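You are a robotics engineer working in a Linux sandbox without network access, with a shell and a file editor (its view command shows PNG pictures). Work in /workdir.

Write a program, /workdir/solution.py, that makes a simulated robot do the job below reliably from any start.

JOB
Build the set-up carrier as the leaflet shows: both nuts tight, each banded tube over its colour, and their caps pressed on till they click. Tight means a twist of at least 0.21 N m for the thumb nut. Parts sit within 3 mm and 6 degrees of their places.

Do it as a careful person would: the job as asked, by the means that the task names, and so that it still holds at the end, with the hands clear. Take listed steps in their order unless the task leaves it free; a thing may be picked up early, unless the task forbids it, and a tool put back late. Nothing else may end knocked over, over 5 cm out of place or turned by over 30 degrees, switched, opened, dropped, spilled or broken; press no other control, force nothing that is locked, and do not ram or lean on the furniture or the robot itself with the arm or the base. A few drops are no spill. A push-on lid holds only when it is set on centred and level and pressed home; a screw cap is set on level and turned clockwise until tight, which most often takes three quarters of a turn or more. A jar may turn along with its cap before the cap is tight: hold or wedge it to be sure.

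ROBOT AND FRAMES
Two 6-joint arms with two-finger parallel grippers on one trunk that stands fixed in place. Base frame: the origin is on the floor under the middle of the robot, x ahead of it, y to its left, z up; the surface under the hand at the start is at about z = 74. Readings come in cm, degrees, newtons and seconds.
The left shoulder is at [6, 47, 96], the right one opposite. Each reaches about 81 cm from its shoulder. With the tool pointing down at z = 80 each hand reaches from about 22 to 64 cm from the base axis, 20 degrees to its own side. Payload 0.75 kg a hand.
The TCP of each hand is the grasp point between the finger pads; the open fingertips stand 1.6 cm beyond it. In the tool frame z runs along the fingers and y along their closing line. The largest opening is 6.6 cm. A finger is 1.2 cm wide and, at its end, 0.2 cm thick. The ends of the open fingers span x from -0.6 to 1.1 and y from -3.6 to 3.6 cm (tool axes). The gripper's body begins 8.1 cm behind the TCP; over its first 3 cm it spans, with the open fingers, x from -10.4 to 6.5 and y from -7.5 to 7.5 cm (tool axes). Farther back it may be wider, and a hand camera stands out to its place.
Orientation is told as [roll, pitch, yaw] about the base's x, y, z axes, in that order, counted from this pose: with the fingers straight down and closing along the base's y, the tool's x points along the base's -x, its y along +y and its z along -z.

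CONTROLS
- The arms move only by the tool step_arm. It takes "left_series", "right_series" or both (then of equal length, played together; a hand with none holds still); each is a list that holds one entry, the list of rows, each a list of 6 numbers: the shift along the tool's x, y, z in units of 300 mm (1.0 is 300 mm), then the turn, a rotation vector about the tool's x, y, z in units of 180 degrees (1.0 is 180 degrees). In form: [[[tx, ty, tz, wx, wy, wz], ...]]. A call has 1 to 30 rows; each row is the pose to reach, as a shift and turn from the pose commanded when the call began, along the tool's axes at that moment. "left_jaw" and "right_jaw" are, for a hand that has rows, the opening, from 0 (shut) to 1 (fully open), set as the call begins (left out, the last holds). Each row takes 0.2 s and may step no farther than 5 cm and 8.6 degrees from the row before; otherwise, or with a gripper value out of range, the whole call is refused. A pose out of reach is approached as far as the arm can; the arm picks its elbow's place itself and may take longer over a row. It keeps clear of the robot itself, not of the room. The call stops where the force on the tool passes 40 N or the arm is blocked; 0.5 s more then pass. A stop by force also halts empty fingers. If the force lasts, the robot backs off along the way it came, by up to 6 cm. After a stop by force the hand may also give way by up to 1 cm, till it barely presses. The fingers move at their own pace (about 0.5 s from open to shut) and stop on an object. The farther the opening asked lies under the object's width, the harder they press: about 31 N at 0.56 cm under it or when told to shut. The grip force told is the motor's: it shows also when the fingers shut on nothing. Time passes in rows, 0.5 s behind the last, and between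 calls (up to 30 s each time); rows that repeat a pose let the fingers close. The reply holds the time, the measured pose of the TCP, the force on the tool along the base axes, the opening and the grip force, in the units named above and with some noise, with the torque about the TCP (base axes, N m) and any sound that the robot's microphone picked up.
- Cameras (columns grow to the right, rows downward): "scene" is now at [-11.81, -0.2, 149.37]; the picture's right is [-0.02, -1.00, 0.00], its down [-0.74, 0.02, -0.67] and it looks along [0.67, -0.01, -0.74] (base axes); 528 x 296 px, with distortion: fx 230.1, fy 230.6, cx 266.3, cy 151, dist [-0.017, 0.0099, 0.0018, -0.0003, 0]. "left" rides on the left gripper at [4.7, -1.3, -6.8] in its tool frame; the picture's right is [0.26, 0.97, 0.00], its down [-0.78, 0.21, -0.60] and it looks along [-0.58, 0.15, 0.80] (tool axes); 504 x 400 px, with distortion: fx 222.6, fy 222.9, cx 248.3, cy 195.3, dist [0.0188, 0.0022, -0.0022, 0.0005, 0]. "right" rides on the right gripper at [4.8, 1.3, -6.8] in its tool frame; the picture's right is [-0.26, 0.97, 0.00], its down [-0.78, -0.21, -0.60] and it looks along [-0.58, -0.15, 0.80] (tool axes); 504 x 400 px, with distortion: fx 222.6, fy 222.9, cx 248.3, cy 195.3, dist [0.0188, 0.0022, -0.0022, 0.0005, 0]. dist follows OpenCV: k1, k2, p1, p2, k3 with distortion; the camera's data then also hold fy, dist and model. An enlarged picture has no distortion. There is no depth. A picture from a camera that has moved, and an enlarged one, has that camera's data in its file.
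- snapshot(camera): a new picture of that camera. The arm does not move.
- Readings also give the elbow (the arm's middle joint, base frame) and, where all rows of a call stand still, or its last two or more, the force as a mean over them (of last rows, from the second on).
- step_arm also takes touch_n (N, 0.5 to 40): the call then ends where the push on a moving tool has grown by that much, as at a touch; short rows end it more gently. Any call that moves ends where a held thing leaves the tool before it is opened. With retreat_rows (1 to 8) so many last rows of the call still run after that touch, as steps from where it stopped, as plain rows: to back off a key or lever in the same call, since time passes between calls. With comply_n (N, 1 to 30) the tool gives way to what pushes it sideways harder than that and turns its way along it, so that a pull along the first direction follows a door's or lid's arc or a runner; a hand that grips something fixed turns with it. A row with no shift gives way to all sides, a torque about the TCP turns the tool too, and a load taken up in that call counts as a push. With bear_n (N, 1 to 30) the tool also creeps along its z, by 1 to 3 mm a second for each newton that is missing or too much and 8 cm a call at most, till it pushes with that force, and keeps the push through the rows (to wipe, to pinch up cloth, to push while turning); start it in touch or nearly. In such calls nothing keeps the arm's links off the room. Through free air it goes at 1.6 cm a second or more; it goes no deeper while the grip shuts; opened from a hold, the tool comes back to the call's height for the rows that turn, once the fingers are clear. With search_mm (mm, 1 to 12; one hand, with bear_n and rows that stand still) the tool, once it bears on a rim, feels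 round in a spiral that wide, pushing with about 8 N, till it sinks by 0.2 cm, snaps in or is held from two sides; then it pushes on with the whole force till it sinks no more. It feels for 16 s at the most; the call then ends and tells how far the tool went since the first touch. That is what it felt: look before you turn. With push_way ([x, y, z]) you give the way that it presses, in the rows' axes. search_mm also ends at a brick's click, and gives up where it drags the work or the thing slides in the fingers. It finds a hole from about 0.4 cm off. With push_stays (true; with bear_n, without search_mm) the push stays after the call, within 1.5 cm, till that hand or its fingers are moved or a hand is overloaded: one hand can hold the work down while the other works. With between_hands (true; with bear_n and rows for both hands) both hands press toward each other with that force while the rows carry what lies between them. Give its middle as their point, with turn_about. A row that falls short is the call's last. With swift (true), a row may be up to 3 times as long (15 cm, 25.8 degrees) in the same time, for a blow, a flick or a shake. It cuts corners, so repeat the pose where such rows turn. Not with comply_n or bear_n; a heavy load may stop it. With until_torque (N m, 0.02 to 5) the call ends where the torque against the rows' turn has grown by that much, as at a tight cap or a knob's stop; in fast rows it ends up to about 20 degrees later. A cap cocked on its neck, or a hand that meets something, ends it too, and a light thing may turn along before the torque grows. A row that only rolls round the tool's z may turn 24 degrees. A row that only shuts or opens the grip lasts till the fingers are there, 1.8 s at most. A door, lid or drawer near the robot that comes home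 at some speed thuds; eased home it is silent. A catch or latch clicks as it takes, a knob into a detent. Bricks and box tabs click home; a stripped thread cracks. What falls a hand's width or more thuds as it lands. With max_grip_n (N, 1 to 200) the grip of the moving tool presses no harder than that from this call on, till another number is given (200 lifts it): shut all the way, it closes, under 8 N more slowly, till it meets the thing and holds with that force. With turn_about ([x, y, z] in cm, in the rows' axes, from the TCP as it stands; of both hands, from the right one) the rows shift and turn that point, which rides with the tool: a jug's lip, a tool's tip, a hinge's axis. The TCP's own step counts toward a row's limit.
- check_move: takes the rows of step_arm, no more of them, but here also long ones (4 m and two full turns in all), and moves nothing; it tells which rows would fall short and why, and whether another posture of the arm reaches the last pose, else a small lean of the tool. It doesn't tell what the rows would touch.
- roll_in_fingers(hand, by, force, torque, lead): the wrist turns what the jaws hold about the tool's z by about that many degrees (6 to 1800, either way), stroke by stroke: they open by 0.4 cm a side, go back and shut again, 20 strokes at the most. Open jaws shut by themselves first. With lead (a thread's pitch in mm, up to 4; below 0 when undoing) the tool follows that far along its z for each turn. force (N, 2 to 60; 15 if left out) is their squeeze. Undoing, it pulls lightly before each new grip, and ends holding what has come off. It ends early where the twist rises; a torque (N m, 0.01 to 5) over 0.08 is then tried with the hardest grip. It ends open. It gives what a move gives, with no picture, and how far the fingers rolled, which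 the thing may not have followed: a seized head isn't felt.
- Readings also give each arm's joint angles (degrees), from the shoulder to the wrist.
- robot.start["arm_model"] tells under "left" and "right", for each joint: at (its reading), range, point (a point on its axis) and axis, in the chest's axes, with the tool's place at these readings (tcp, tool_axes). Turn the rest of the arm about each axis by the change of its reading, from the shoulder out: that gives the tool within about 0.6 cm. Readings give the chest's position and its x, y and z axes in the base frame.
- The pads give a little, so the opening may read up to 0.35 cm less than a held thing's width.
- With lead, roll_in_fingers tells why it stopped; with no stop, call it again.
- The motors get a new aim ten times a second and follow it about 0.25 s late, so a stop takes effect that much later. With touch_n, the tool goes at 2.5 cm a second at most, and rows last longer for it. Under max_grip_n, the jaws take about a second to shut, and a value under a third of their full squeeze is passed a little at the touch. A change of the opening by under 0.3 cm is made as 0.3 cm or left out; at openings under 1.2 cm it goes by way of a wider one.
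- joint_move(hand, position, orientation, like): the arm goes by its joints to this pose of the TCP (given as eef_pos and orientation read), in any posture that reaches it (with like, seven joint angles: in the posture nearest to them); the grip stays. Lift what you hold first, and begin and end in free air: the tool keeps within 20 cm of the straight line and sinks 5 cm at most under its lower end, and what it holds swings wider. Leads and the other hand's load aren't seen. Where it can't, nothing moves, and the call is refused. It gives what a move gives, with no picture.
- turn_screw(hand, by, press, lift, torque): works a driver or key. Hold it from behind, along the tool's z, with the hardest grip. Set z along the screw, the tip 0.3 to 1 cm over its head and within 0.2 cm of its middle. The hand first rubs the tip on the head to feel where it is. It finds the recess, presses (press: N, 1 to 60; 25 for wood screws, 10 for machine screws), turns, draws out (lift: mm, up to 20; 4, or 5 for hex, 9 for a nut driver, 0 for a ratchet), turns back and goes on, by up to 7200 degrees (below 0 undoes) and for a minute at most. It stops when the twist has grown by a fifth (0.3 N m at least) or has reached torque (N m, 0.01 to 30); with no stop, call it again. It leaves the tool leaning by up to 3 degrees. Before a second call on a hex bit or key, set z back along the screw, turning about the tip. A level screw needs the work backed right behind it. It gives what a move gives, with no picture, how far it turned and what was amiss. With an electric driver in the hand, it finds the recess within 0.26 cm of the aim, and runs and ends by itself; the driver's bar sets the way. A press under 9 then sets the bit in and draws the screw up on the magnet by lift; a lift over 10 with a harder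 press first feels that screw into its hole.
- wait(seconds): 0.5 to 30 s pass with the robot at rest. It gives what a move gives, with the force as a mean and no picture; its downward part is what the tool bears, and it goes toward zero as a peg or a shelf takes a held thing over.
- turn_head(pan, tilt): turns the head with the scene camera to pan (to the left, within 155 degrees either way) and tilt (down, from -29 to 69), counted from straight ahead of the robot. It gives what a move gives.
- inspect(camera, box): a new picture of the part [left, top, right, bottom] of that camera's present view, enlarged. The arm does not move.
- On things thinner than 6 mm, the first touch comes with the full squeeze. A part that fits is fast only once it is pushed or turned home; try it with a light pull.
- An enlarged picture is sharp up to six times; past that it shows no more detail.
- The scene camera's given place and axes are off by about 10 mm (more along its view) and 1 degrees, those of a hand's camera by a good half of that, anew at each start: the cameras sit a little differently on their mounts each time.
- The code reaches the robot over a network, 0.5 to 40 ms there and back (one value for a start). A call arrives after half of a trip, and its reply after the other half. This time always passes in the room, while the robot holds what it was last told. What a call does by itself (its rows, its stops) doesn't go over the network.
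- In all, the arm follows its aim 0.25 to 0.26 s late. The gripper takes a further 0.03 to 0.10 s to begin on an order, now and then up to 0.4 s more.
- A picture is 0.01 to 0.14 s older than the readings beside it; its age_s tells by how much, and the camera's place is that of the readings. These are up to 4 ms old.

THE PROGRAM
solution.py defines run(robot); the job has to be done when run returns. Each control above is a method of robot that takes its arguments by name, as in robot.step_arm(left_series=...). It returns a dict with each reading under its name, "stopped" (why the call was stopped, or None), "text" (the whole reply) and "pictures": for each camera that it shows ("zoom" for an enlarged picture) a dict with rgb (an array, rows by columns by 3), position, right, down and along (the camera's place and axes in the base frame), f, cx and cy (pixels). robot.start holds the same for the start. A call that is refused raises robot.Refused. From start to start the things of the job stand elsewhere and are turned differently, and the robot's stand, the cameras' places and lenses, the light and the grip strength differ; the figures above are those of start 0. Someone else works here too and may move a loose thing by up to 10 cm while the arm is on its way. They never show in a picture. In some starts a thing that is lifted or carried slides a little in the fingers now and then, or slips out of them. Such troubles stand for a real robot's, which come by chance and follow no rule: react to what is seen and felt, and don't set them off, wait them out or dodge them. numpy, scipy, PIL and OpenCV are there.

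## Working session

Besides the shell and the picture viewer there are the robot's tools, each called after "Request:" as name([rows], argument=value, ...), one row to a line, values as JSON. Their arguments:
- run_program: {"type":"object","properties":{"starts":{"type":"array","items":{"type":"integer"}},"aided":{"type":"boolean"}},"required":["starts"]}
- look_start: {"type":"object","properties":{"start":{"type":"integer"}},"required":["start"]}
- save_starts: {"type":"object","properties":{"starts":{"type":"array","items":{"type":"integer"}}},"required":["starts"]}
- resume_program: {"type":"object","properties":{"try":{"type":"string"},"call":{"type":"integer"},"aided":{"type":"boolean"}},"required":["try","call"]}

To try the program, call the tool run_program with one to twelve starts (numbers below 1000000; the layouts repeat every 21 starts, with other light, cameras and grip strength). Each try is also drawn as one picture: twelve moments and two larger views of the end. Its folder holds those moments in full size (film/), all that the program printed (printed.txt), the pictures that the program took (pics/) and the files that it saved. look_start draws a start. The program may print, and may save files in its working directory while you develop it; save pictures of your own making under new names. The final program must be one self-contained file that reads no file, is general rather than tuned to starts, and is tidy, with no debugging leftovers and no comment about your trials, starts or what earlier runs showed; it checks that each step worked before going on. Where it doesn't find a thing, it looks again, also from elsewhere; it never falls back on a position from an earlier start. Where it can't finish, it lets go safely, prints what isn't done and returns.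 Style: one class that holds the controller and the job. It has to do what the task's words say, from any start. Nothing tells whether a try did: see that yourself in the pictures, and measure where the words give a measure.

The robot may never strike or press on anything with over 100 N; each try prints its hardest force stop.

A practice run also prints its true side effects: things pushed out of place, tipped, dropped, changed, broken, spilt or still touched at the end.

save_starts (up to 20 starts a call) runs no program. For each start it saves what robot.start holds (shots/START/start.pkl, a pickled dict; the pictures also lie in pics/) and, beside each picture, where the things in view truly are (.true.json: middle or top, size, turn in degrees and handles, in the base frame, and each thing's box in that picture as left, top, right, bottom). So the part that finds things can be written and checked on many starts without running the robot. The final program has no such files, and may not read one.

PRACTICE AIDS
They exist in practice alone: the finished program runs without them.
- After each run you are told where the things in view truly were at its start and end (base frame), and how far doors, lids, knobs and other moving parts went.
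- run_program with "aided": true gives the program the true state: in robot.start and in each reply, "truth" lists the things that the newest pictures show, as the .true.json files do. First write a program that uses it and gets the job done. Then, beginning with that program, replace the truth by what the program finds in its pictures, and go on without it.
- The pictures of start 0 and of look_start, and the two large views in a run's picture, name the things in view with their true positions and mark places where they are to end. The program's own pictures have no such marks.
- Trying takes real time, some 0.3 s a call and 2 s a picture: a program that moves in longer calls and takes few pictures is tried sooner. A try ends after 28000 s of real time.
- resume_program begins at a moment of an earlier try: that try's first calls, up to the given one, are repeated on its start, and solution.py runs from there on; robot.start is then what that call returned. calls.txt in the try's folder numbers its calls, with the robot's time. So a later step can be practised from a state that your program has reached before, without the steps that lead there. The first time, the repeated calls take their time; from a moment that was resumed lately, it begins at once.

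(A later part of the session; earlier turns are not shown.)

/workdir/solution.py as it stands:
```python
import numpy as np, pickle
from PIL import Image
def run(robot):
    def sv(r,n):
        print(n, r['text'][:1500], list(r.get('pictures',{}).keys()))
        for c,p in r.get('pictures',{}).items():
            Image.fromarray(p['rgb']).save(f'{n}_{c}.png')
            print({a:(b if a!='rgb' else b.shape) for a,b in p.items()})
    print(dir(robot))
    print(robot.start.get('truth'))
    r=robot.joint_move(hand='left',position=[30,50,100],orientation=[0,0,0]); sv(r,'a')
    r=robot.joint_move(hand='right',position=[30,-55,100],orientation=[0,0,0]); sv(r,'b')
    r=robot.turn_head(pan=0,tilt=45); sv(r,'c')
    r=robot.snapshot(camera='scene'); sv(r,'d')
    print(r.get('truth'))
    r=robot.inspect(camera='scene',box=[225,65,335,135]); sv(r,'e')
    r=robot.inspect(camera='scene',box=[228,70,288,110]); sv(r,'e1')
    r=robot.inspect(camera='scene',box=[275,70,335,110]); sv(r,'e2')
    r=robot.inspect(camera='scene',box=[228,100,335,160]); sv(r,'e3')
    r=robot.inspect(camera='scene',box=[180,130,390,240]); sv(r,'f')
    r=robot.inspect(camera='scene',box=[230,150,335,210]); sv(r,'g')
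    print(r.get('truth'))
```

View /workdir/runs/004_start0/film.png

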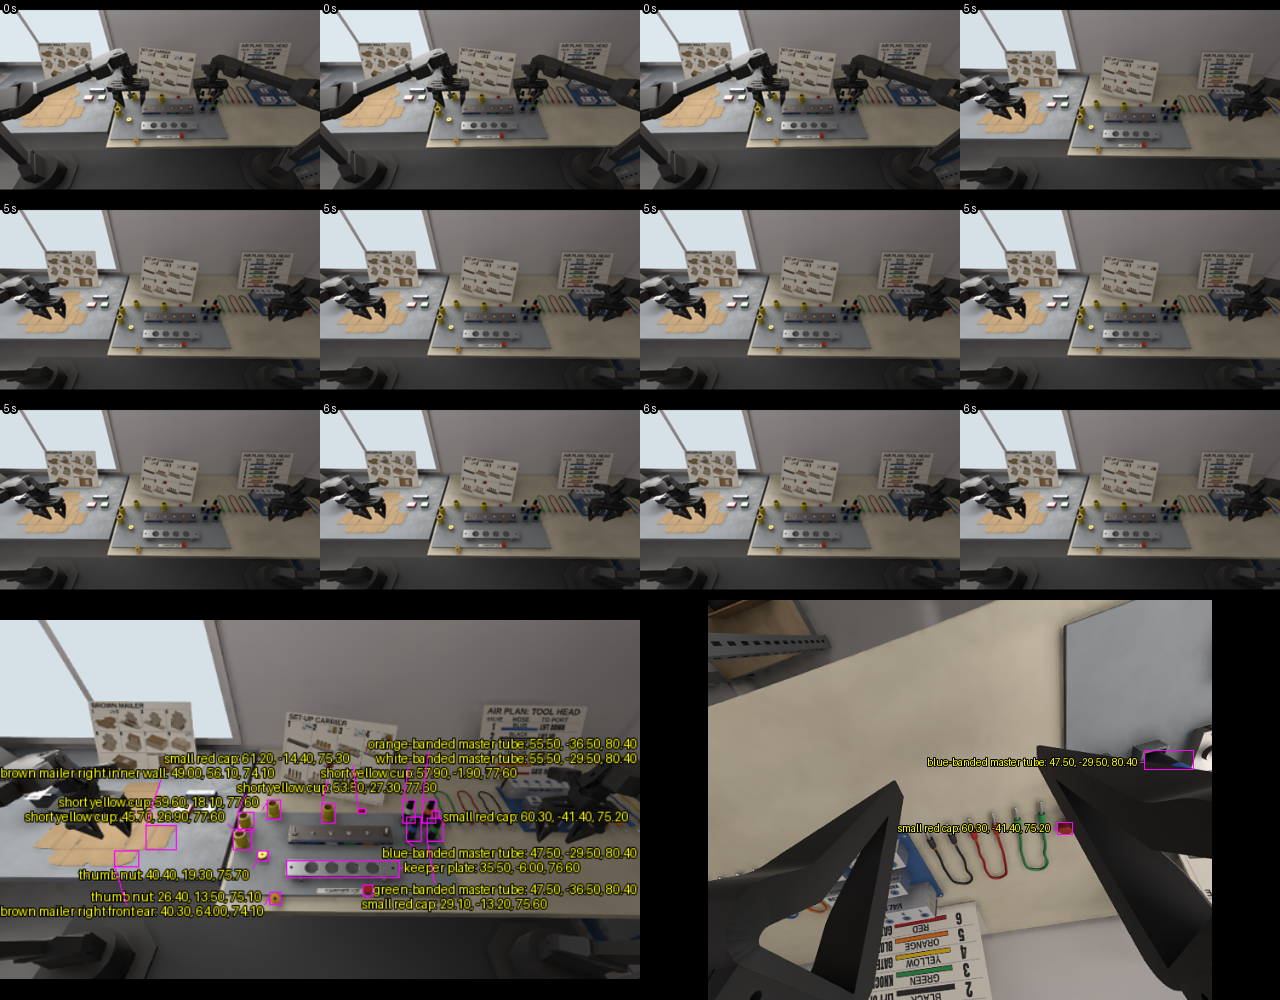

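```bash
cd /workdir; cat > mont.py <<'E'
import sys
from PIL import Image, ImageDraw
def mont(files,out,cols=2,scale=1.0):
    ims=[Image.open(f).convert('RGB') for f in files]
    ims=[i.resize((int(i.width*scale),int(i.height*scale)),Image.LANCZOS) for i in ims]
    w=max(i.width for i in ims);h=max(i.height for i in ims)
    rows=(len(ims)+cols-1)//cols
    M=Image.new('RGB',(w*cols,h*rows))
    for k,i in enumerate(ims):
        ImageDraw.Draw(i).text((2,2),files[k].split('/')[-1][:-4],fill=(0,255,255))
        M.paste(i,((k%cols)*w,(k//cols)*h))
    M.save(out)
if __name__=='__main__':
    mont(sys.argv[4:],sys.argv[1],int(sys.argv[2]),float(sys.argv[3]))
E
mkdir -p v; cd runs/004_start0; python3 ../../mont.py ../../v/a.png 2 1.5 e_zoom.png e1_zoom.png e2_zoom.png e3_zoom.png f_zoom.png g_zoom.png
```

```text
(no output)
```

View /workdir/v/a.png

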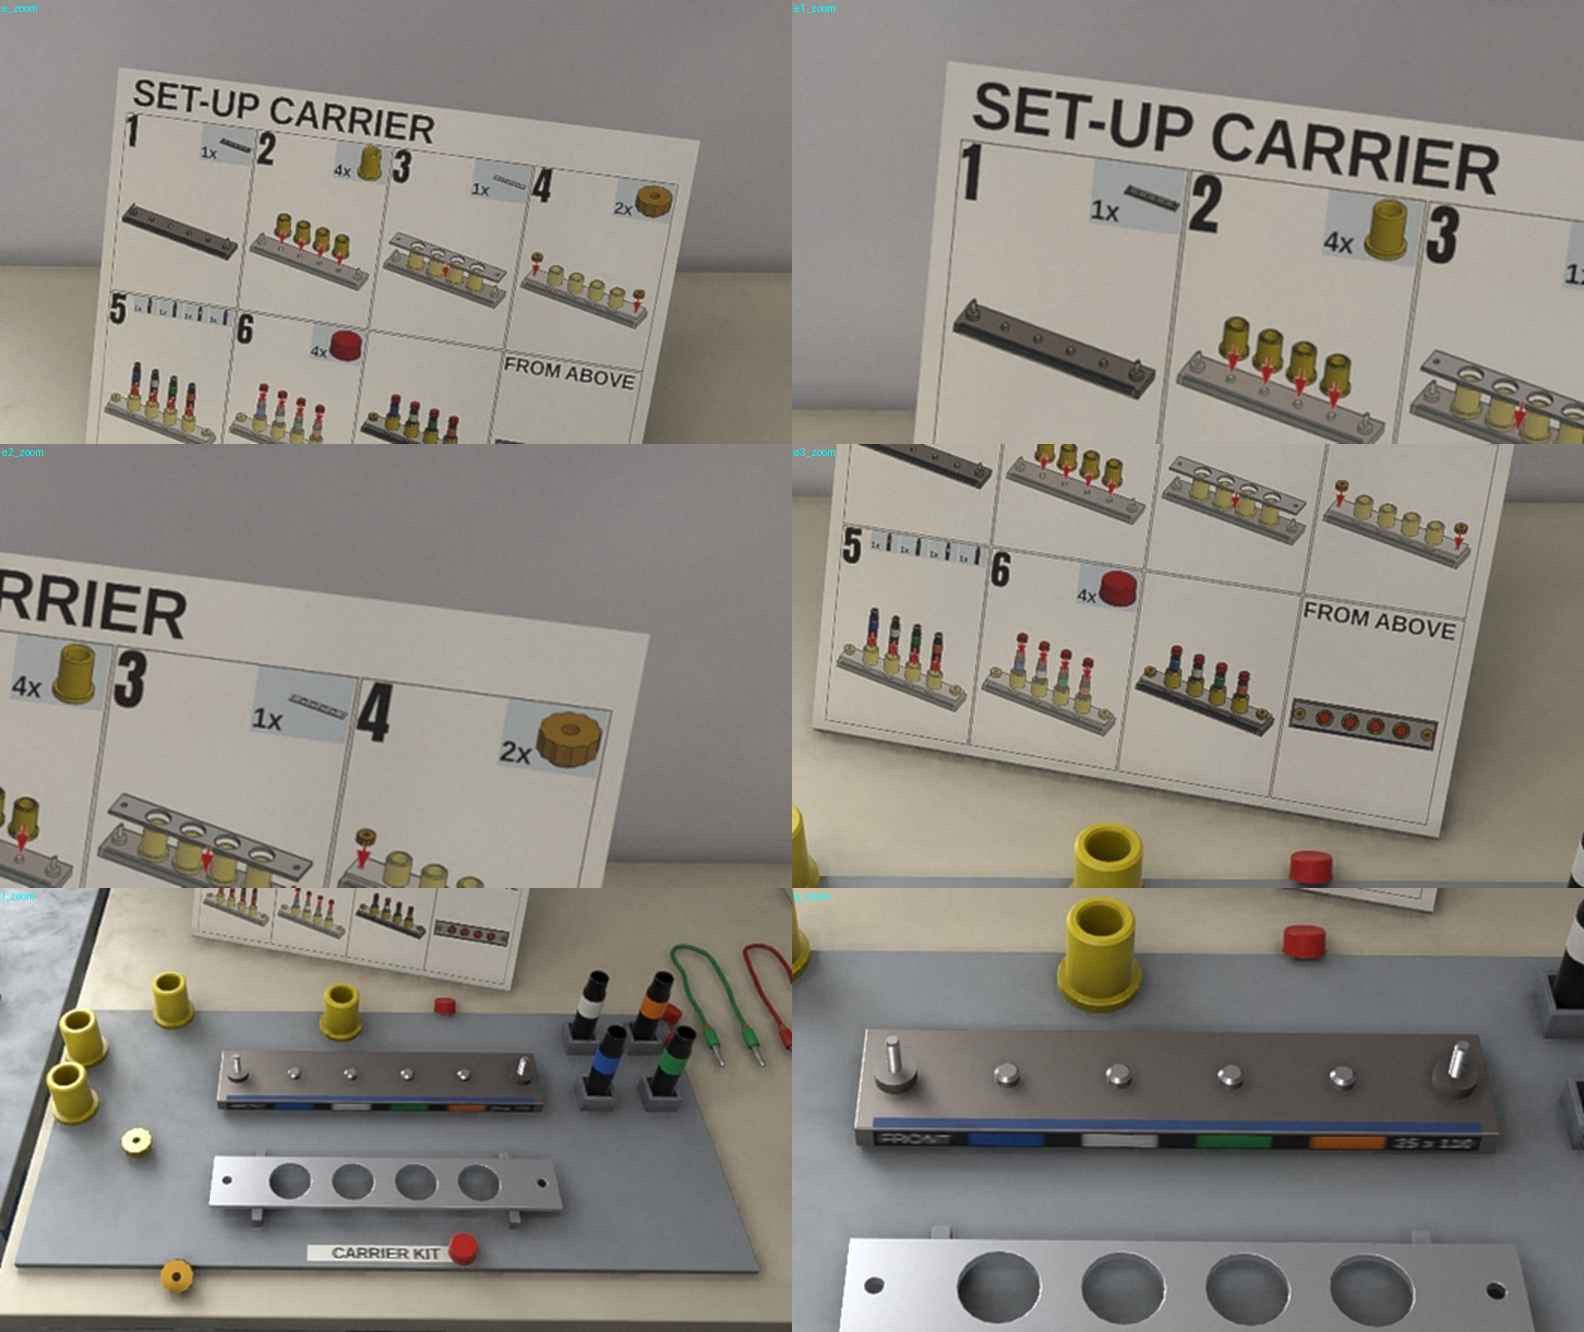

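```bash
cd /workdir; cat > lay.py <<'E'
import json,pickle,sys,glob
for s in sys.argv[1:]:
    T={}
    for f in glob.glob(f'shots/{s}/pics/*.true.json'):
        for t in json.load(open(f))['things']:
            T[(t['name'],tuple(t['centre']))]=t
    d=pickle.load(open(f'shots/{s}/start.pkl','rb'))
    print('==',s,d['left_eef_pos'],d['right_eef_pos'],d['chest position'],d['head pan, tilt'])
    names=sorted(set(k[0] for k in T))
    for n in names:
        if 'mailer' in n: continue
        print('  ',n[:14],' '.join(f"{t['centre'][0]:.1f},{t['centre'][1]:.1f},{t['centre'][2]}"+(f"/t{t['tilt']}" if t.get('tilt') else '')+(f"/y{t['yaw']}" if 'plate' in n or 'board' in n else '') for k,t in T.items() if k[0]==n),end=';')
    print()
E
python3 lay.py 20 0 21 42 1 22; grep -ho '{"name": "set-up carrier[^}]*}' shots/*/pics/*.true.json | head -4; cat shots/*/pics/*.true.json | grep -o '"name": "[^"]*"' | sort | uniq -c; for s in 0 1 2 21 42; do cat shots/$s/pics/000_left.json; echo; cat shots/$s/pics/000_scene.json; echo; done; python3 mont.py v/a.png 3 1 shots/{2,3,4,5,6,7,12,13,14,20,21,42}/pics/000_scene.png
```

```text
== 20 [33.3, 70.86, 102.69] [36.63, -20.03, 100.81] [0.0, 0.01, 95.99] [-24.0, 46.8]
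   blue-banded ma 52.5,-29.5,80.4;   green-banded m 52.5,-36.5,80.4;   keeper plate 40.5,-6.0,76.6/y-90.0;   orange-banded  60.5,-36.5,80.4;   short yellow c 62.4,10.2,77.6 64.1,19.3,77.6 47.9,17.0,77.6 55.7,18.2,77.6;   small red cap 42.8,-42.6,74.7 44.7,-32.1,75.6 33.2,-28.7,75.6 40.0,-34.1,75.6;   thumb nut 62.8,28.8,75.7 42.8,23.7,75.7;   white-banded m 60.5,-29.5,80.4;
== 0 [26.94, 10.65, 107.33] [35.02, -22.67, 101.31] [0.0, 0.0, 95.99] [-1.3, 47.9]
   blue-banded ma 47.5,-29.5,80.4;   carrier kit bo 44.0,-6.0,75.5/y-90.0;   green-banded m 47.5,-36.5,80.4;   keeper plate 35.5,-6.0,76.6/y-90.0;   orange-banded  55.5,-36.5,80.4;   short yellow c 59.6,18.1,77.6 45.7,26.9,77.6 53.5,27.3,77.6 57.9,-1.9,77.6;   small red cap 61.2,-14.4,75.3/t32 29.1,-13.2,75.6 60.3,-41.4,75.2/t25 55.2,-40.8,75.6;   thumb nut 26.4,13.5,75.1/t36 40.4,19.3,75.7;   white-banded m 55.5,-29.5,80.4;
== 21 [33.12, 12.36, 104.14] [35.98, -21.1, 100.43] [0.0, 0.03, 96.02] [-4.3, 49.5]
   blue-banded ma 47.5,-29.5,80.4;   carrier kit bo 44.0,-6.0,75.5/y-90.0;   green-banded m 47.5,-36.5,80.4;   keeper plate 35.5,-6.0,76.6/y-90.0;   orange-banded  55.5,-36.5,80.4;   short yellow c 59.6,18.1,77.6 45.7,26.9,77.6 53.5,27.3,77.6 57.9,-1.9,77.6;   small red cap 61.2,-14.5,75.3/t32 29.1,-13.2,75.6 60.3,-41.5,75.2/t25 55.2,-40.8,75.6;   thumb nut 26.4,13.4,75.1/t36 40.4,19.3,75.7;   white-banded m 55.5,-29.5,80.4;
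== 42 [33.97, 9.69, 104.35] [30.86, -73.51, 106.41] [0.02, 0.01, 96.01] [-2.5, 59.1]
   black hose plu 55.6,-68.1,74.7/t90;   blue-banded ma 47.5,-29.5,80.4;   carrier kit bo 44.0,-6.0,75.5/y-90.0;   green-banded m 47.5,-36.5,80.4;   keeper plate 35.5,-6.0,76.6/y-90.0;   orange-banded  55.5,-36.5,80.4;   set-up carrier 49.0,-6.0,77.4;   short yellow c 59.6,18.1,77.6 45.7,26.9,77.6 53.5,27.3,77.6 57.9,-1.9,77.6;   small red cap 61.2,-14.5,75.3/t32 29.1,-13.2,75.6;   thumb nut 26.4,13.4,75.1/t36 40.4,19.3,75.7;   white-banded m 55.5,-29.5,80.4;
== 1 [35.14, 22.61, 106.49] [34.8, -4.74, 99.56] [0.0, -0.01, 96.0] [-10.3, 63.1]
   blue-banded ma 47.5,-19.5,80.4;   carrier kit bo 44.0,4.0,75.5/y-90.0;   green-banded m 47.5,-26.5,80.4;   keeper plate 35.5,4.0,76.6/y-90.0;   orange-banded  55.5,-26.5,80.4;   short yellow c 40.0,35.3,77.6 60.3,20.5,77.6 57.6,6.4,77.6 28.6,26.1,77.6;   small red cap 26.8,2.1,75.3/t31 29.5,-4.0,75.6 41.4,-32.8,74.7 28.2,-25.2,75.6;   thumb nut 59.4,14.1,75.7 41.6,26.3,75.7;   white-banded m 55.5,-19.5,80.4;
== 22 [35.69, 29.8, 104.02] [34.44, -7.13, 96.08] [0.01, 0.0, 95.99] [-1.9, 55.0]
   blue-banded ma 47.5,-19.5,80.4;   carrier kit bo 44.0,4.0,75.5/y-90.0;   green-banded m 47.5,-26.5,80.4;   keeper plate 35.5,4.0,76.6/y-90.0;   orange-banded  55.5,-26.5,80.4;   short yellow c 40.0,35.3,77.6 60.3,20.5,77.6 57.6,6.4,77.6 28.6,26.1,77.6;   small red cap 26.8,2.0,75.3/t31 29.5,-4.0,75.6 41.3,-32.8,74.7 28.2,-25.2,75.6;   thumb nut 59.4,14.1,75.7 41.6,26.3,75.7;   white-banded m 55.5,-19.5,80.4;
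{"name": "set-up carrier", "centre": [54.0, -1.0, 77.4], "size": [35.0, 7.2, 5.0], "yaw": -90.0, "tilt": 0, "foot_top_z": [74.9, 79.9], "box": [16, 149, 251, 219]}
{"name": "set-up carrier", "centre": [54.0, -1.0, 77.4], "size": [35.0, 7.2, 5.0], "yaw": -90.0, "tilt": 0, "foot_top_z": [74.9, 79.9]}
{"name": "set-up carrier", "centre": [54.0, -1.0, 77.4], "size": [35.0, 7.2, 5.0], "yaw": -90.0, "tilt": 0, "foot_top_z": [74.9, 79.9], "box": [263, 141, 350, 170]}
{"name": "set-up carrier", "centre": [49.0, -6.0, 77.4], "size": [35.0, 7.2, 5.0], "yaw": -90.0, "tilt": 0, "foot_top_z": [74.9, 79.9], "box": [21, 112, 246, 203]}
      6 "name": "black hose plug"
     72 "name": "blue-banded master tube"
      3 "name": "brown mailer front wall"
     66 "name": "carrier kit board"
     72 "name": "green-banded master tube"
     72 "name": "keeper plate"
     72 "name": "orange-banded master tube"
     12 "name": "set-up carrier"
    288 "name": "short yellow cup"
    273 "name": "small red cap"
    144 "name": "thumb nut"
     72 "name": "white-banded master tube"
{"position": [22.28, 9.33, 114.3], "right": [-0.2535, 0.9671, 0.0199], "down": [0.7834, 0.1933, 0.5907], "along": [0.5675, 0.1653, -0.8067], "f": 222.6, "cx": 248.3, "cy": 195.3, "fy": 222.9, "dist": [0.0188, 0.0022, -0.0022, 0.0005, 0], "model": "radial", "age_s": 0.047}
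{"position": [-11.81, -0.2, 149.37], "right": [-0.0216, -0.9998, 0.0], "down": [-0.7423, 0.0161, -0.6699], "along": [0.6697, -0.0145, -0.7425], "f": 230.1, "cx": 266.3, "cy": 151.0, "fy": 230.6, "dist": [-0.017, 0.0099, 0.0018, -0.0003, 0], "model": "radial", "age_s": 0.034}
{"position": [30.55, 21.3, 113.47], "right": [-0.2514, 0.9678, 0.0181], "down": [0.7853, 0.193, 0.5883], "along": [0.5658, 0.1621, -0.8084], "f": 222.6, "cx": 248.3, "cy": 195.3, "fy": 222.9, "dist": [0.0188, 0.0022, -0.0022, 0.0005, 0], "model": "radial", "age_s": 0.028}
{"position": [-13.82, -1.26, 147.26], "right": [-0.1791, -0.9838, 0.0], "down": [-0.877, 0.1596, -0.4531], "along": [0.4458, -0.0811, -0.8915], "f": 192.4, "cx": 266.3, "cy": 151.0, "fy": 192.9, "dist": [-0.017, 0.0099, 0.0018, -0.0003, 0], "model": "radial", "age_s": 0.027}
{"position": [32.99, 16.7, 106.22], "right": [-0.2534, 0.9672, 0.0179], "down": [0.7859, 0.195, 0.5869], "along": [0.5641, 0.1628, -0.8096], "f": 222.6, "cx": 248.3, "cy": 195.3, "fy": 222.9, "dist": [0.0188, 0.0022, -0.0022, 0.0005, 0], "model": "radial", "age_s": 0.029}
{"position": [-12.02, 1.06, 149.15], "right": [0.1211, -0.9926, 0.0], "down": [-0.7535, -0.0919, -0.651], "along": [0.6462, 0.0788, -0.7591], "f": 239.5, "cx": 266.3, "cy": 151.0, "fy": 240.1, "dist": [-0.017, 0.0099, 0.0018, -0.0003, 0], "model": "radial", "age_s": 0.042}
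{"position": [28.47, 10.95, 111.12], "right": [-0.2524, 0.9675, 0.0184], "down": [0.7847, 0.1935, 0.5889], "along": [0.5661, 0.1631, -0.808], "f": 222.6, "cx": 248.3, "cy": 195.3, "fy": 222.9, "dist": [0.0188, 0.0022, -0.0022, 0.0005, 0], "model": "radial", "age_s": 0.033}
{"position": [-11.99, -0.65, 149.14], "right": [-0.0745, -0.9972, 0.0], "down": [-0.7577, 0.0566, -0.6501], "along": [0.6483, -0.0484, -0.7599], "f": 216.9, "cx": 266.3, "cy": 151.0, "fy": 217.5, "dist": [-0.017, 0.0099, 0.0018, -0.0003, 0], "model": "radial", "age_s": 0.027}
{"position": [29.3, 8.28, 111.28], "right": [-0.2514, 0.9677, 0.0189], "down": [0.7844, 0.1922, 0.5897], "along": [0.5671, 0.1632, -0.8074], "f": 222.6, "cx": 248.3, "cy": 195.3, "fy": 222.9, "dist": [0.0188, 0.0022, -0.0022, 0.0005, 0], "model": "radial", "age_s": 0.055}
{"position": [-13.17, -0.32, 147.76], "right": [-0.043, -0.9991, 0.0], "down": [-0.8575, 0.0369, -0.5131], "along": [0.5126, -0.0221, -0.8583], "f": 207.6, "cx": 266.3, "cy": 151.0, "fy": 208.2, "dist": [-0.017, 0.0099, 0.0018, -0.0003, 0], "model": "radial", "age_s": 0.036}
```

View /workdir/v/a.png

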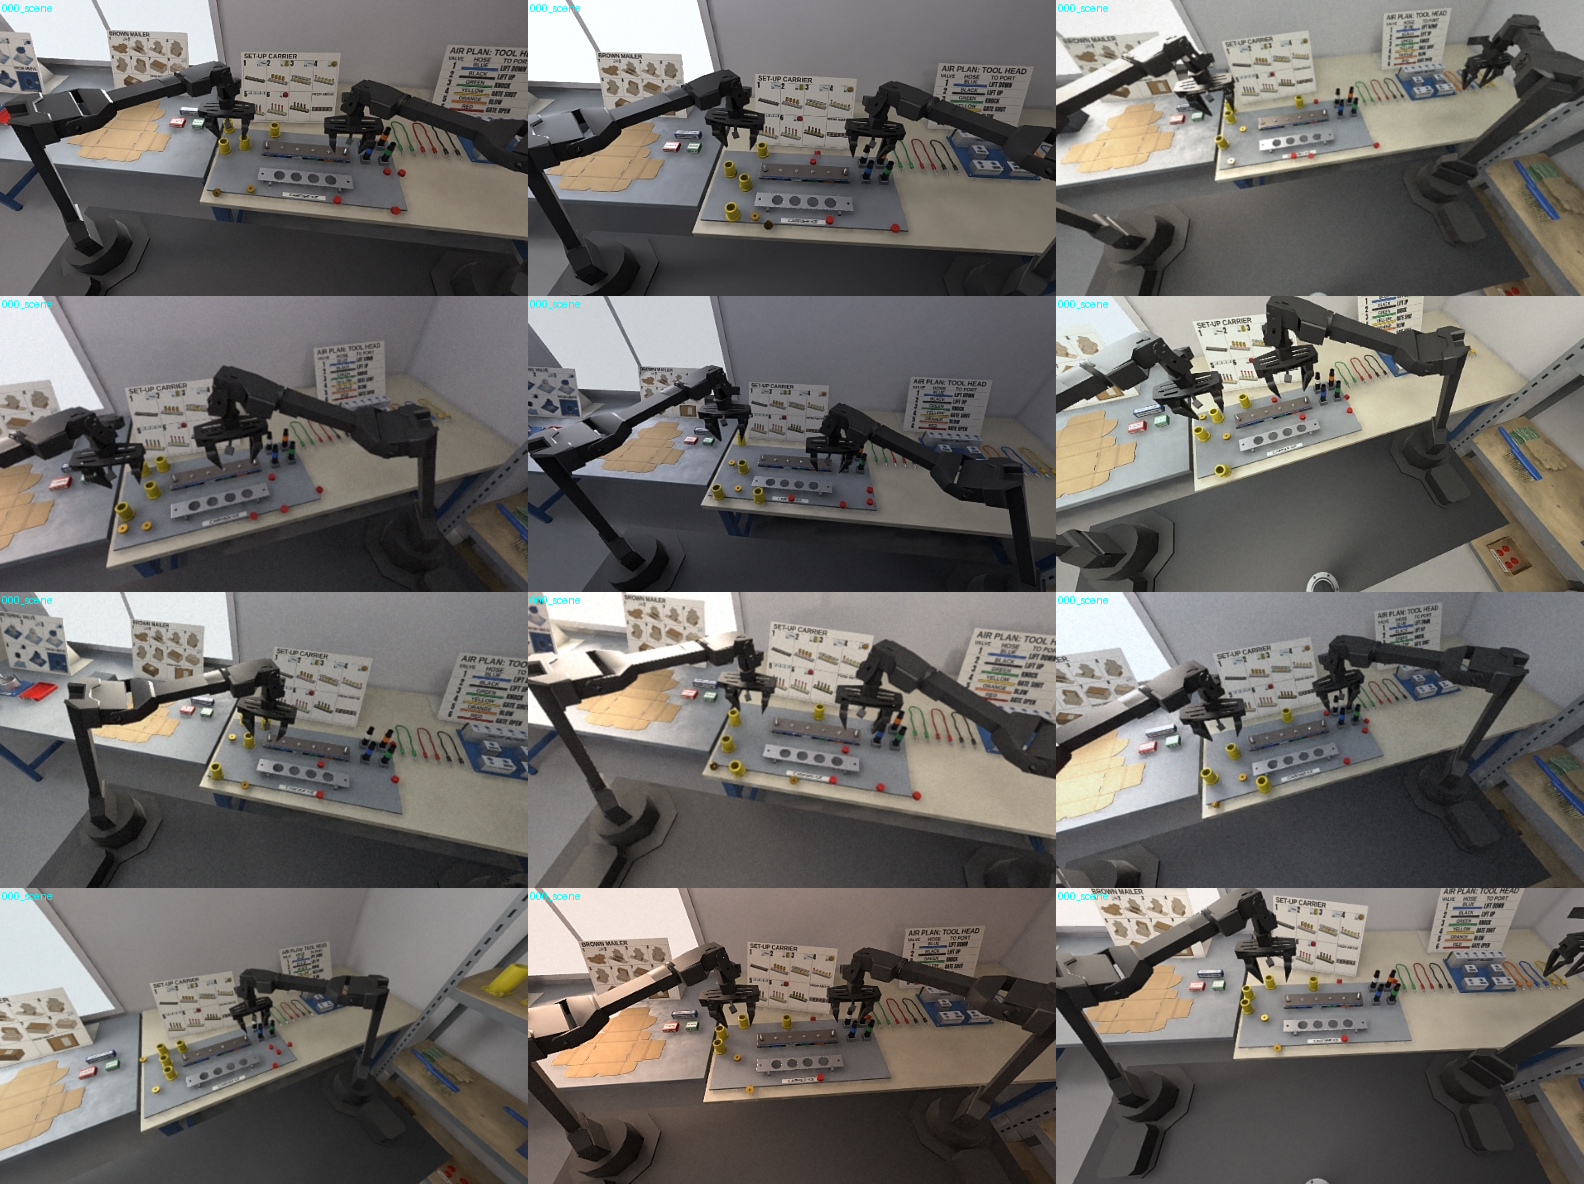

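```bash
cd /workdir; mkdir -p dev; cat > dev/base.py <<'E'
import numpy as np, pickle, time
from scipy.spatial.transform import Rotation as Rot
R0=np.diag([-1.,1,-1])
def rpy(o): return Rot.from_euler('xyz',o,degrees=True).as_matrix()@R0
class B:
    def __init__(s,robot):
        s.r=robot; s.last=robot.start; s.log=[('start',{},robot.start)]; s.t0=time.time()
    def call(s,name,**k):
        t=time.time()
        try: r=getattr(s.r,name)(**k)
        except s.r.Refused as e:
            print('REFUSED',name,e); return None
        if 'left_eef_pos' in r: s.last=r
        r=dict(r); r['real']=time.time()-t; r['state']={a:b for a,b in s.last.items() if a not in('pictures','text','truth')}
        s.log.append((name,k,r)); return r
    def pose(s,h): return np.array(s.last[h+'_eef_pos']),rpy(s.last[h+'_orientation'])
    def show(s,h,tag=''):
        l=s.last; print(len(s.log)-1,tag,'t',l['t'],l[h+'_eef_pos'],l[h+'_orientation'],'F',l[h+'_wrist_force'],l[h+'_wrist_torque'],'o',l[h+'_opening'],l[h+'_grasp_force'],l['stopped'],round(s.log[-1][2].get('real',0),1))
    def rel(s,h,d,w=(0,0,0),jaw=None,step=3,hold=1,**k):
        p,R=s.pose(h); d=R.T@np.array(d,float); w=R.T@np.array(w,float)
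        n=max(1,int(np.ceil(max(np.linalg.norm(d)/step,np.linalg.norm(w)/7))))
        rows=[list(d*i/n/30)+list(w*i/n/180) for i in list(range(1,n+1))+[n]*hold]
        k[h+'_series']=[[[float(x) for x in r] for r in rows]]
        if jaw is not None: k[h+'_jaw']=jaw
        return s.call('step_arm',**k)
    def to(s,h,p,o,**k):
        p0,R=s.pose(h)
        r=s.rel(h,np.array(p)-p0,Rot.from_matrix(rpy(o)@R.T).as_rotvec(degrees=True),**k); s.show(h,f'to {p} {o}'); return r
    def jm(s,h,p,o):
        r=s.call('joint_move',hand=h,position=list(p),orientation=list(o)); s.show(h,f'jm {p} {o}'); return r
    def snap(s,c): return s.call('snapshot',camera=c)
    def zoom(s,c,b): return s.call('inspect',camera=c,box=b)
    def save(s):
        print('real',time.time()-s.t0); pickle.dump(s.log,open('log.pkl','wb'))
E
cat > dev/e1.py <<'E'
def run(robot):
    b=B(robot)
    try:
        b.jm('right',[30,-50,100],[0,0,0])
        r=b.to('left',[42,5,95],[0,0,0]); print(r['text'],r.keys(),list(r['pictures']))
        r=b.snap('left'); print(r.keys(), r['real'])
        for h,sg in(('left',1),('right',-1)):
            if h=='right':
                b.jm('left',[30,45,100],[0,0,0]); b.to(h,[42,-15,98],[0,0,0]); b.snap(h)
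            for p,o in [([46,-6,92],[0,0,0]),([49,-6,86],[0,0,0]),([49,3,83],[0,0,0]),([49,-15,83],[0,0,0]),([49,-6,88],[0,0,0]),([46,-6,88],[0,0,-45*sg]),([44,-6,88],[0,0,-90*sg]),([36,-6,84],[0,0,-90*sg]),([36,-6,86],[0,0,0]),([40,-6,92],[0,0,40*sg]),([45,-6+20*sg,95],[0,0,0]),([32,-6+20*sg,88],[0,0,0]),([55,-6+20*sg,95],[0,0,-70*sg]),([40,-6,92],[0,0,0])]:
                b.to(h,p,o); b.snap(h)
            for j in (0.66,0.33,0,1):
                b.rel(h,[0,0,0],jaw=j,hold=4); b.show(h); b.snap(h)
                if j in(0,):b.zoom(h,[200,120,326,220])
    finally: b.save()
E
cat dev/base.py dev/e1.py > solution.py
```

```text
(no output)
```

Request:
run_program(starts=[0], aided=true)

```text
start 0: the program ran to its end; ended at 71 s after 80 calls; force stops 0; side effects: none; picture: runs/005_start0/film.png
truly, at the start (base frame, cm): short yellow cup middle [59.6, 18.1, 77.6], turned 177.0 degrees; short yellow cup middle [45.7, 26.9, 77.6], turned -20.0 degrees; short yellow cup middle [53.5, 27.3, 77.6], turned 15.0 degrees; short yellow cup middle [57.9, -1.9, 77.6], turned -67.0 degrees; keeper plate middle [35.5, -6.0, 76.6], turned -90.0 degrees; blue-banded master tube middle [47.5, -29.5, 80.4], turned -90.0 degrees; white-banded master tube middle [55.5, -29.5, 80.4], turned -90.0 degrees; green-banded master tube middle [47.5, -36.5, 80.4], turned -90.0 degrees; orange-banded master tube middle [55.5, -36.5, 80.4], turned -90.0 degrees; thumb nut middle [26.4, 13.5, 75.1], turned -103.0 degrees; thumb nut middle [40.4, 19.3, 75.7], turned -71.0 degrees; small red cap middle [61.2, -14.4, 75.3], turned 116.0 degrees; small red cap middle [29.1, -13.2, 75.6], turned -131.0 degrees; small red cap middle [60.3, -41.4, 75.2], turned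 -16.0 degrees; small red cap middle [55.2, -40.8, 75.6], turned -5.0 degrees; carrier kit board middle [44.0, -6.0, 75.5], turned -90.0 degrees
truly, at the end (base frame, cm): short yellow cup middle [59.6, 18.1, 77.6], turned 177.0 degrees; short yellow cup middle [45.7, 26.9, 77.6], turned -20.0 degrees; short yellow cup middle [53.5, 27.3, 77.6], turned 15.0 degrees; short yellow cup middle [57.9, -1.9, 77.6], turned -67.0 degrees; keeper plate middle [35.5, -6.0, 76.6], turned -90.0 degrees; blue-banded master tube middle [47.5, -29.5, 80.4], turned -90.0 degrees; white-banded master tube middle [55.5, -29.5, 80.4], turned -90.0 degrees; green-banded master tube middle [47.5, -36.5, 80.4], turned -90.0 degrees; orange-banded master tube middle [55.5, -36.5, 80.4], turned -90.0 degrees; thumb nut middle [26.4, 13.5, 75.1], turned -103.0 degrees; thumb nut middle [40.4, 19.3, 75.7], turned -71.0 degrees; small red cap middle [61.2, -14.4, 75.3], turned 116.0 degrees; small red cap middle [29.1, -13.2, 75.6], turned -131.0 degrees; small red cap middle [60.3, -41.4, 75.2], turned -16.0 degrees; carrier kit board middle [44.0, -6.0, 75.5], turned -90.0 degrees; set-up carrier middle [49.0, -6.0, 77.4], turned -90.0 degrees
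truly, parts that move: brown mailer right front ear turns from 90 (shut) to 0 (open) degrees: -0 at the start, -0 to -0 on the way, -0 at the end
 2.9
42 to [42, -15, 98] [0, 0, 0] t 35.3 [41.68, -15.48, 97.61] [-1.0, 0.2, 0.5] F [-8.5, -8.2, -2.7] [0.1, -0.06, 0.1] o 6.6 0.2 None 2.8
44 to [46, -6, 92] [0, 0, 0] t 36.9 [46.29, -5.82, 92.11] [-0.3, -0.2, -0.4] F [-13.0, -13.9, -3.2] [0.02, -0.11, 0.07] o 6.6 0.1 None 1.1
46 to [49, -6, 86] [0, 0, 0] t 38.2 [49.1, -5.62, 86.0] [0.0, -0.1, -0.1] F [-5.1, -5.7, 0.3] [0.01, -0.07, -0.13] o 6.6 0.0 None 0.9
48 to [49, 3, 83] [0, 0, 0] t 38.9 [49.11, -5.62, 86.01] [0.1, -0.1, -0.1] F [-4.5, -4.2, 0.6] [0.03, -0.12, -0.12] o 6.6 0.1 None 0.6
50 to [49, -15, 83] [0, 0, 0] t 40.5 [48.7, -15.1, 82.24] [-0.3, 0.7, -0.3] F [11.6, 9.1, -2.5] [-0.09, 0.06, -0.07] o 6.6 0.0 None 1.3
52 to [49, -6, 88] [0, 0, 0] t 42.1 [49.03, -6.14, 88.96] [0.3, -0.5, 0.5] F [-3.1, -5.1, 0.7] [0.09, -0.04, 0.14] o 6.6 0.0 None 1.1
54 to [46, -6, 88] [0, 0, 45] t 44.4 [46.26, -6.11, 86.71] [-0.1, 0.8, 44.4] F [11.3, 12.6, -0.7] [-0.03, 0.05, -0.11] o 6.6 0.2 None 1.5
56 to [44, -6, 88] [0, 0, 90] t 46.7 [43.9, -6.02, 88.1] [0.0, 0.1, 89.9] F [4.7, 6.6, -2.3] [0.11, -0.04, -0.07] o 6.6 0.1 None 1.4
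58 to [36, -6, 84] [0, 0, 90] t 48.0 [36.19, -5.89, 84.18] [-0.3, 0.1, 91.0] F [7.8, 9.9, -1.8] [-0.06, 0.08, 0.09] o 6.6 0.1 None 1.1
60 to [36, -6, 86] [0, 0, 0] t 51.5 [35.8, -6.3, 85.9] [0.0, -0.1, -0.1] F [6.7, 9.1, -2.5] [-0.16, 0.03, 0.12] o 6.6 0.1 None 3.0
62 to [40, -6, 92] [0, 0, -40] t 53.5 [39.67, -5.92, 92.75] [0.7, 0.3, -39.5] F [-8.7, -9.6, -1.5] [0.04, -0.15, 0.11] o 6.6 0.0 None 1.5
64 to [45, -26, 95] [0, 0, 0] t 55.7 [45.05, -26.21, 94.6] [0.4, 0.5, -1.0] F [8.3, 5.0, -0.4] [-0.01, -0.08, -0.11] o 6.6 0.1 None 1.9
66 to [32, -26, 88] [0, 0, 0] t 57.5 [32.11, -25.8, 88.25] [0.1, -0.3, 0.0] F [5.7, 4.6, -1.1] [-0.03, 0.08, 0.07] o 6.6 0.1 None 1.3
68 to [55, -26, 95] [0, 0, 70] t 60.5 [54.7, -25.66, 95.16] [-0.1, -0.3, 70.1] F [-13.9, -5.4, -2.8] [0.01, -0.1, -0.09] o 6.6 0.0 None 1.9
70 to [40, -6, 92] [0, 0, 0] t 63.4 [39.9, -6.7, 91.75] [-0.7, -0.2, 0.4] F [-7.9, -10.4, -1.8] [0.1, -0.02, 0.1] o 6.6 0.0 None 2.1
72  t 65.2 [39.95, -6.7, 91.82] [-0.8, -0.2, 0.2] F [-8.4, -9.7, -1.8] [0.07, -0.02, 0.08] o 4.4 0.1 None 1.3
74  t 66.9 [40.01, -6.6, 91.8] [-0.5, -0.4, 0.2] F [-2.7, -3.1, 0.8] [-0.08, 0.04, -0.02] o 2.2 0.1 None 1.5
76  t 68.7 [39.92, -6.64, 91.78] [-0.7, -0.1, 0.1] F [-8.8, -8.7, -1.5] [0.07, -0.1, -0.02] o 0.0 24.8 None 1.3
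79  t 71.4 [39.93, -6.72, 91.82] [-0.9, -0.1, 0.2] F [-1.6, -1.2, -0.8] [0.1, -0.06, 0.02] o 6.6 0.1 None 1.9
real 94.06389808654785
```

```bash
cd /workdir; cat runs/005*/printed.txt | cut -c1-220; ls runs/005*/pics | head -80 | tr '\n' ' '; df -h . | tail -1
```

```text
1 jm [30, -50, 100] [0, 0, 0] t 1.6 [30.04, -49.94, 99.66] [0.1, 1.0, -0.1] F [6.1, -0.2, 2.5] [0.04, 0.12, -0.12] o 6.6 0.1 None 1.3
2 to [42, 5, 95] [0, 0, 0] t 3.8 [42.22, 4.95, 95.15] [0.1, 0.3, 0.3] F [-11.0, 11.6, -3.7] [-0.07, -0.14, 0.14] o 6.6 0.1 None 1.5
t: 3.8
left_eef_pos: [42.22, 4.95, 95.15]
left_orientation: [0.1, 0.3, 0.3]
left_wrist_force: [-11.0, 11.6, -3.7]
left_wrist_torque: [-0.07, -0.14, 0.14]
left_opening: 6.6
left_grasp_force: 0.1
left_joint angles: [49.2, 45.9, 0.0, 39.3, 0.2, 95.1, 49.5]
left_elbow: [22.79, 27.5, 112.6]
right_eef_pos: [30.0, -49.94, 99.63]
right_orientation: [0.1, 1.0, 0.0]
right_wrist_force: [5.7, 0.2, 1.8]
right_wrist_torque: [0.05, 0.1, -0.11]
right_opening: 6.6
right_grasp_force: 0.1
right_joint angles: [-6.9, -20.1, 0.0, 122.9, 0.0, 78.3, -6.9]
right_elbow: [1.3, -46.4, 126.19]
left joints allow a turn about the tool's z of: [220.0, -120.0]
chest position: [0.0, 0.0, 95.99]
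chest axes: [[1.0, 0.0, 0.0], [0.0, 1.0, 0.0], [0.0, 0.0, 1.0]]
head pan, tilt: [-1.3, 47.9] dict_keys(['stopped', 'text', 't', 'left_eef_pos', 'left_orientation', 'left_wrist_force', 'left_wrist_torque', 'left_opening', 'left_grasp_force', 'left_joint angles', 'left_elbow', 'right_e
dict_keys(['stopped', 'text', 'taken', 'truth', 'pictures', 'real', 'state']) 0.9679632186889648
4 to [46, -6, 92] [0, 0, 0] t 4.9 [43.18, 2.9, 94.77] [-0.3, 0.0, -0.1] F [-3.0, 4.2, 0.9] [-0.05, -0.07, -0.08] o 6.6 0.1 None 1.0
6 to [49, -6, 86] [0, 0, 0] t 5.6 [43.14, 2.87, 93.6] [0.5, 0.7, -0.1] F [1.6, -1.3, -1.7] [0.1, 0.03, -0.05] o 6.6 0.0 None 0.7
8 to [49, 3, 83] [0, 0, 0] t 6.5 [44.6, 2.84, 91.03] [0.0, 0.2, 0.2] F [-2.5, 2.5, 1.3] [-0.07, -0.03, 0.1] o 6.6 0.0 None 1.0
10 to [49, -15, 83] [0, 0, 0] t 7.3 [44.68, 2.76, 91.17] [-0.3, -0.1, 0.2] F [-2.4, 0.7, 2.2] [-0.06, -0.07, 0.11] o 6.6 0.0 None 0.8
12 to [49, -6, 88] [0, 0, 0] t 8.0 [44.71, 2.73, 91.12] [-0.4, -0.1, 0.2] F [-1.9, 1.8, 1.4] [-0.11, -0.05, 0.07] o 6.6 0.0 None 0.7
14 to [46, -6, 88] [0, 0, -45] t 8.7 [44.69, 2.74, 90.98] [-0.3, -0.1, -1.0] F [-1.7, 1.2, 2.3] [0.05, 0.11, 0.1] o 6.6 0.1 None 0.8
16 to [44, -6, 88] [0, 0, -90] t 9.5 [44.7, 2.74, 90.94] [-0.2, -0.1, -1.9] F [-1.6, 1.2, 1.2] [-0.01, 0.07, 0.09] o 6.6 0.0 None 0.9
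18 to [36, -6, 84] [0, 0, -90] t 12.1 [38.24, -3.47, 85.62] [0.2, -0.3, -66.3] F [-3.9, 5.4, 1.2] [-0.04, 0.0, 0.12] o 6.6 0.1 None 2.8
20 to [36, -6, 86] [0, 0, 0] t 13.2 [37.57, -3.8, 85.11] [0.2, 0.1, -50.5] F [2.2, -2.0, 0.1] [-0.02, 0.05, -0.13] o 6.6 0.0 None 1.2
22 to [40, -6, 92] [0, 0, 40] t 14.0 [37.5, -3.72, 85.0] [0.3, 0.4, -47.1] F [3.7, -4.7, -0.8] [0.06, 0.12, -0.09] o 6.6 0.0 None 0.9
24 to [45, 14, 95] [0, 0, 0] t 16.3 [44.65, 14.06, 94.52] [-0.5, 0.3, -0.1] F [9.5, -7.1, 0.2] [0.0, -0.14, -0.09] o 6.6 0.1 None 1.7
26 to [32, 14, 88] [0, 0, 0] t 18.0 [32.25, 13.96, 88.31] [-0.1, 0.1, 0.2] F [5.7, -5.5, -1.7] [0.01, 0.11, -0.09] o 6.6 0.0 None 1.6
28 to [55, 14, 95] [0, 0, -70] t 20.8 [53.03, 13.78, 95.79] [0.4, -0.9, -64.4] F [-4.3, 1.6, 1.2] [-0.07, -0.05, 0.09] o 6.6 0.0 None 2.2
30 to [40, -6, 92] [0, 0, 0] t 21.9 [50.35, 10.02, 94.4] [0.0, -0.1, -52.3] F [-3.7, 2.7, 1.4] [-0.06, -0.03, -0.09] o 6.6 0.2 None 1.1
32  t 23.6 [50.39, 9.97, 94.56] [0.1, -0.4, -52.2] F [-2.4, 1.9, 0.9] [-0.02, -0.1, -0.1] o 4.4 0.0 None 1.2
34  t 25.4 [50.4, 9.96, 94.54] [0.1, -0.4, -52.0] F [-2.5, 1.6, 2.4] [-0.02, -0.14, -0.06] o 2.2 0.0 None 1.0
36  t 27.1 [50.4, 9.96, 94.53] [0.0, -0.4, -52.0] F [-2.4, 1.5, 1.5] [-0.02, -0.09, 0.01] o 0.0 23.7 None 0.9
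39  t 29.1 [50.41, 9.96, 94.54] [0.0, -0.4, -52.0] F [-1.4, 1.4, 1.5] [-0.01, -0.12, 0.04] o 6.6 0.0 None 1.4
41 jm [30, 45, 100] [0, 0, 0] t 32.0 [29.98, 44.89, 99.69] [0.3, 0.9, -0.7] F [4.6, -0.6, 1.9] [-0.01, 0.07, -0.14] o 6.6 0.0 None 2.9
42 to [42, -15, 98] [0, 0, 0] t 35.3 [41.68, -15.48, 97.61] [-1.0, 0.2, 0.5] F [-8.5, -8.2, -2.7] [0.1, -0.06, 0.1] o 6.6 0.2 None 2.8
44 to [46, -6, 92] [0, 0, 0] t 36.9 [46.29, -5.82, 92.11] [-0.3, -0.2, -0.4] F [-13.0, -13.9, -3.2] [0.02, -0.11, 0.07] o 6.6 0.1 None 1.1
46 to [49, -6, 86] [0, 0, 0] t 38.2 [49.1, -5.62, 86.0] [0.0, -0.1, -0.1] F [-5.1, -5.7, 0.3] [0.01, -0.07, -0.13] o 6.6 0.0 None 0.9
48 to [49, 3, 83] [0, 0, 0] t 38.9 [49.11, -5.62, 86.01] [0.1, -0.1, -0.1] F [-4.5, -4.2, 0.6] [0.03, -0.12, -0.12] o 6.6 0.1 None 0.6
50 to [49, -15, 83] [0, 0, 0] t 40.5 [48.7, -15.1, 82.24] [-0.3, 0.7, -0.3] F [11.6, 9.1, -2.5] [-0.09, 0.06, -0.07] o 6.6 0.0 None 1.3
52 to [49, -6, 88] [0, 0, 0] t 42.1 [49.03, -6.14, 88.96] [0.3, -0.5, 0.5] F [-3.1, -5.1, 0.7] [0.09, -0.04, 0.14] o 6.6 0.0 None 1.1
54 to [46, -6, 88] [0, 0, 45] t 44.4 [46.26, -6.11, 86.71] [-0.1, 0.8, 44.4] F [11.3, 12.6, -0.7] [-0.03, 0.05, -0.11] o 6.6 0.2 None 1.5
56 to [44, -6, 88] [0, 0, 90] t 46.7 [43.9, -6.02, 88.1] [0.0, 0.1, 89.9] F [4.7, 6.6, -2.3] [0.11, -0.04, -0.07] o 6.6 0.1 None 1.4
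58 to [36, -6, 84] [0, 0, 90] t 48.0 [36.19, -5.89, 84.18] [-0.3, 0.1, 91.0] F [7.8, 9.9, -1.8] [-0.06, 0.08, 0.09] o 6.6 0.1 None 1.1
60 to [36, -6, 86] [0, 0, 0] t 51.5 [35.8, -6.3, 85.9] [0.0, -0.1, -0.1] F [6.7, 9.1, -2.5] [-0.16, 0.03, 0.12] o 6.6 0.1 None 3.0
62 to [40, -6, 92] [0, 0, -40] t 53.5 [39.67, -5.92, 92.75] [0.7, 0.3, -39.5] F [-8.7, -9.6, -1.5] [0.04, -0.15, 0.11] o 6.6 0.0 None 1.5
64 to [45, -26, 95] [0, 0, 0] t 55.7 [45.05, -26.21, 94.6] [0.4, 0.5, -1.0] F [8.3, 5.0, -0.4] [-0.01, -0.08, -0.11] o 6.6 0.1 None 1.9
66 to [32, -26, 88] [0, 0, 0] t 57.5 [32.11, -25.8, 88.25] [0.1, -0.3, 0.0] F [5.7, 4.6, -1.1] [-0.03, 0.08, 0.07] o 6.6 0.1 None 1.3
68 to [55, -26, 95] [0, 0, 70] t 60.5 [54.7, -25.66, 95.16] [-0.1, -0.3, 70.1] F [-13.9, -5.4, -2.8] [0.01, -0.1, -0.09] o 6.6 0.0 None 1.9
70 to [40, -6, 92] [0, 0, 0] t 63.4 [39.9, -6.7, 91.75] [-0.7, -0.2, 0.4] F [-7.9, -10.4, -1.8] [0.1, -0.02, 0.1] o 6.6 0.0 None 2.1
72  t 65.2 [39.95, -6.7, 91.82] [-0.8, -0.2, 0.2] F [-8.4, -9.7, -1.8] [0.07, -0.02, 0.08] o 4.4 0.1 None 1.3
74  t 66.9 [40.01, -6.6, 91.8] [-0.5, -0.4, 0.2] F [-2.7, -3.1, 0.8] [-0.08, 0.04, -0.02] o 2.2 0.1 None 1.5
76  t 68.7 [39.92, -6.64, 91.78] [-0.7, -0.1, 0.1] F [-8.8, -8.7, -1.5] [0.07, -0.1, -0.02] o 0.0 24.8 None 1.3
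79  t 71.4 [39.93, -6.72, 91.82] [-0.9, -0.1, 0.2] F [-1.6, -1.2, -0.8] [0.1, -0.06, 0.02] o 6.6 0.1 None 1.9
real 94.06389808654785
000_left.json 000_left.png 000_right.json 000_right.png 000_scene.json 000_scene.png 003_left.json 003_left.png 005_left.json 005_left.png 008_left.json 008_left.png 010_left.json 010_left.png 012_left.json 012_left.png 014_left.json 014_left.png 016_left.json 016_left.png 018_left.json 018_left.png 021_left.json 021_left.png 023_left.json 023_left.png 025_left.json 025_left.png 027_left.json 027_left.png 030_left.json 030_left.png 032_left.json 032_left.png 034_left.json 034_left.png 037_left.json 037_left.png 039_left.json 039_left.png 041_left.json 041_left.png 042_zoom.json 042_zoom.png 045_left.json 045_left.png 049_right.json 049_right.png 051_right.json 051_right.png 053_right.json 053_right.png 055_right.json 055_right.png 058_right.json 058_right.png 060_right.json 060_right.png 062_right.json 062_right.png 065_right.json 065_right.png 067_right.json 067_right.png 069_right.json 069_right.png 072_right.json 072_right.png 074_right.json 074_right.png 076_right.json 076_right.png 079_right.json 079_right.png 081_right.json 081_right.png 083_right.json 083_right.png 086_right.json 086_right.png /dev/vda        252G  1.5G   80G   2% /
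```

```bash
cd /workdir; python3 mont.py v/a.png 3 1 runs/005*/pics/{051,053,058,062,065,067,069,074,079}_right.png;  ls runs/005*/pics | tail -8; python3 mont.py v/b.png 3 1 runs/005*/pics/{037_left,039_left,041_left,042_zoom,088_right,089_zoom}.png;
```

```text
086_right.json
086_right.png
088_right.json
088_right.png
089_zoom.json
089_zoom.png
091_right.json
091_right.png
```

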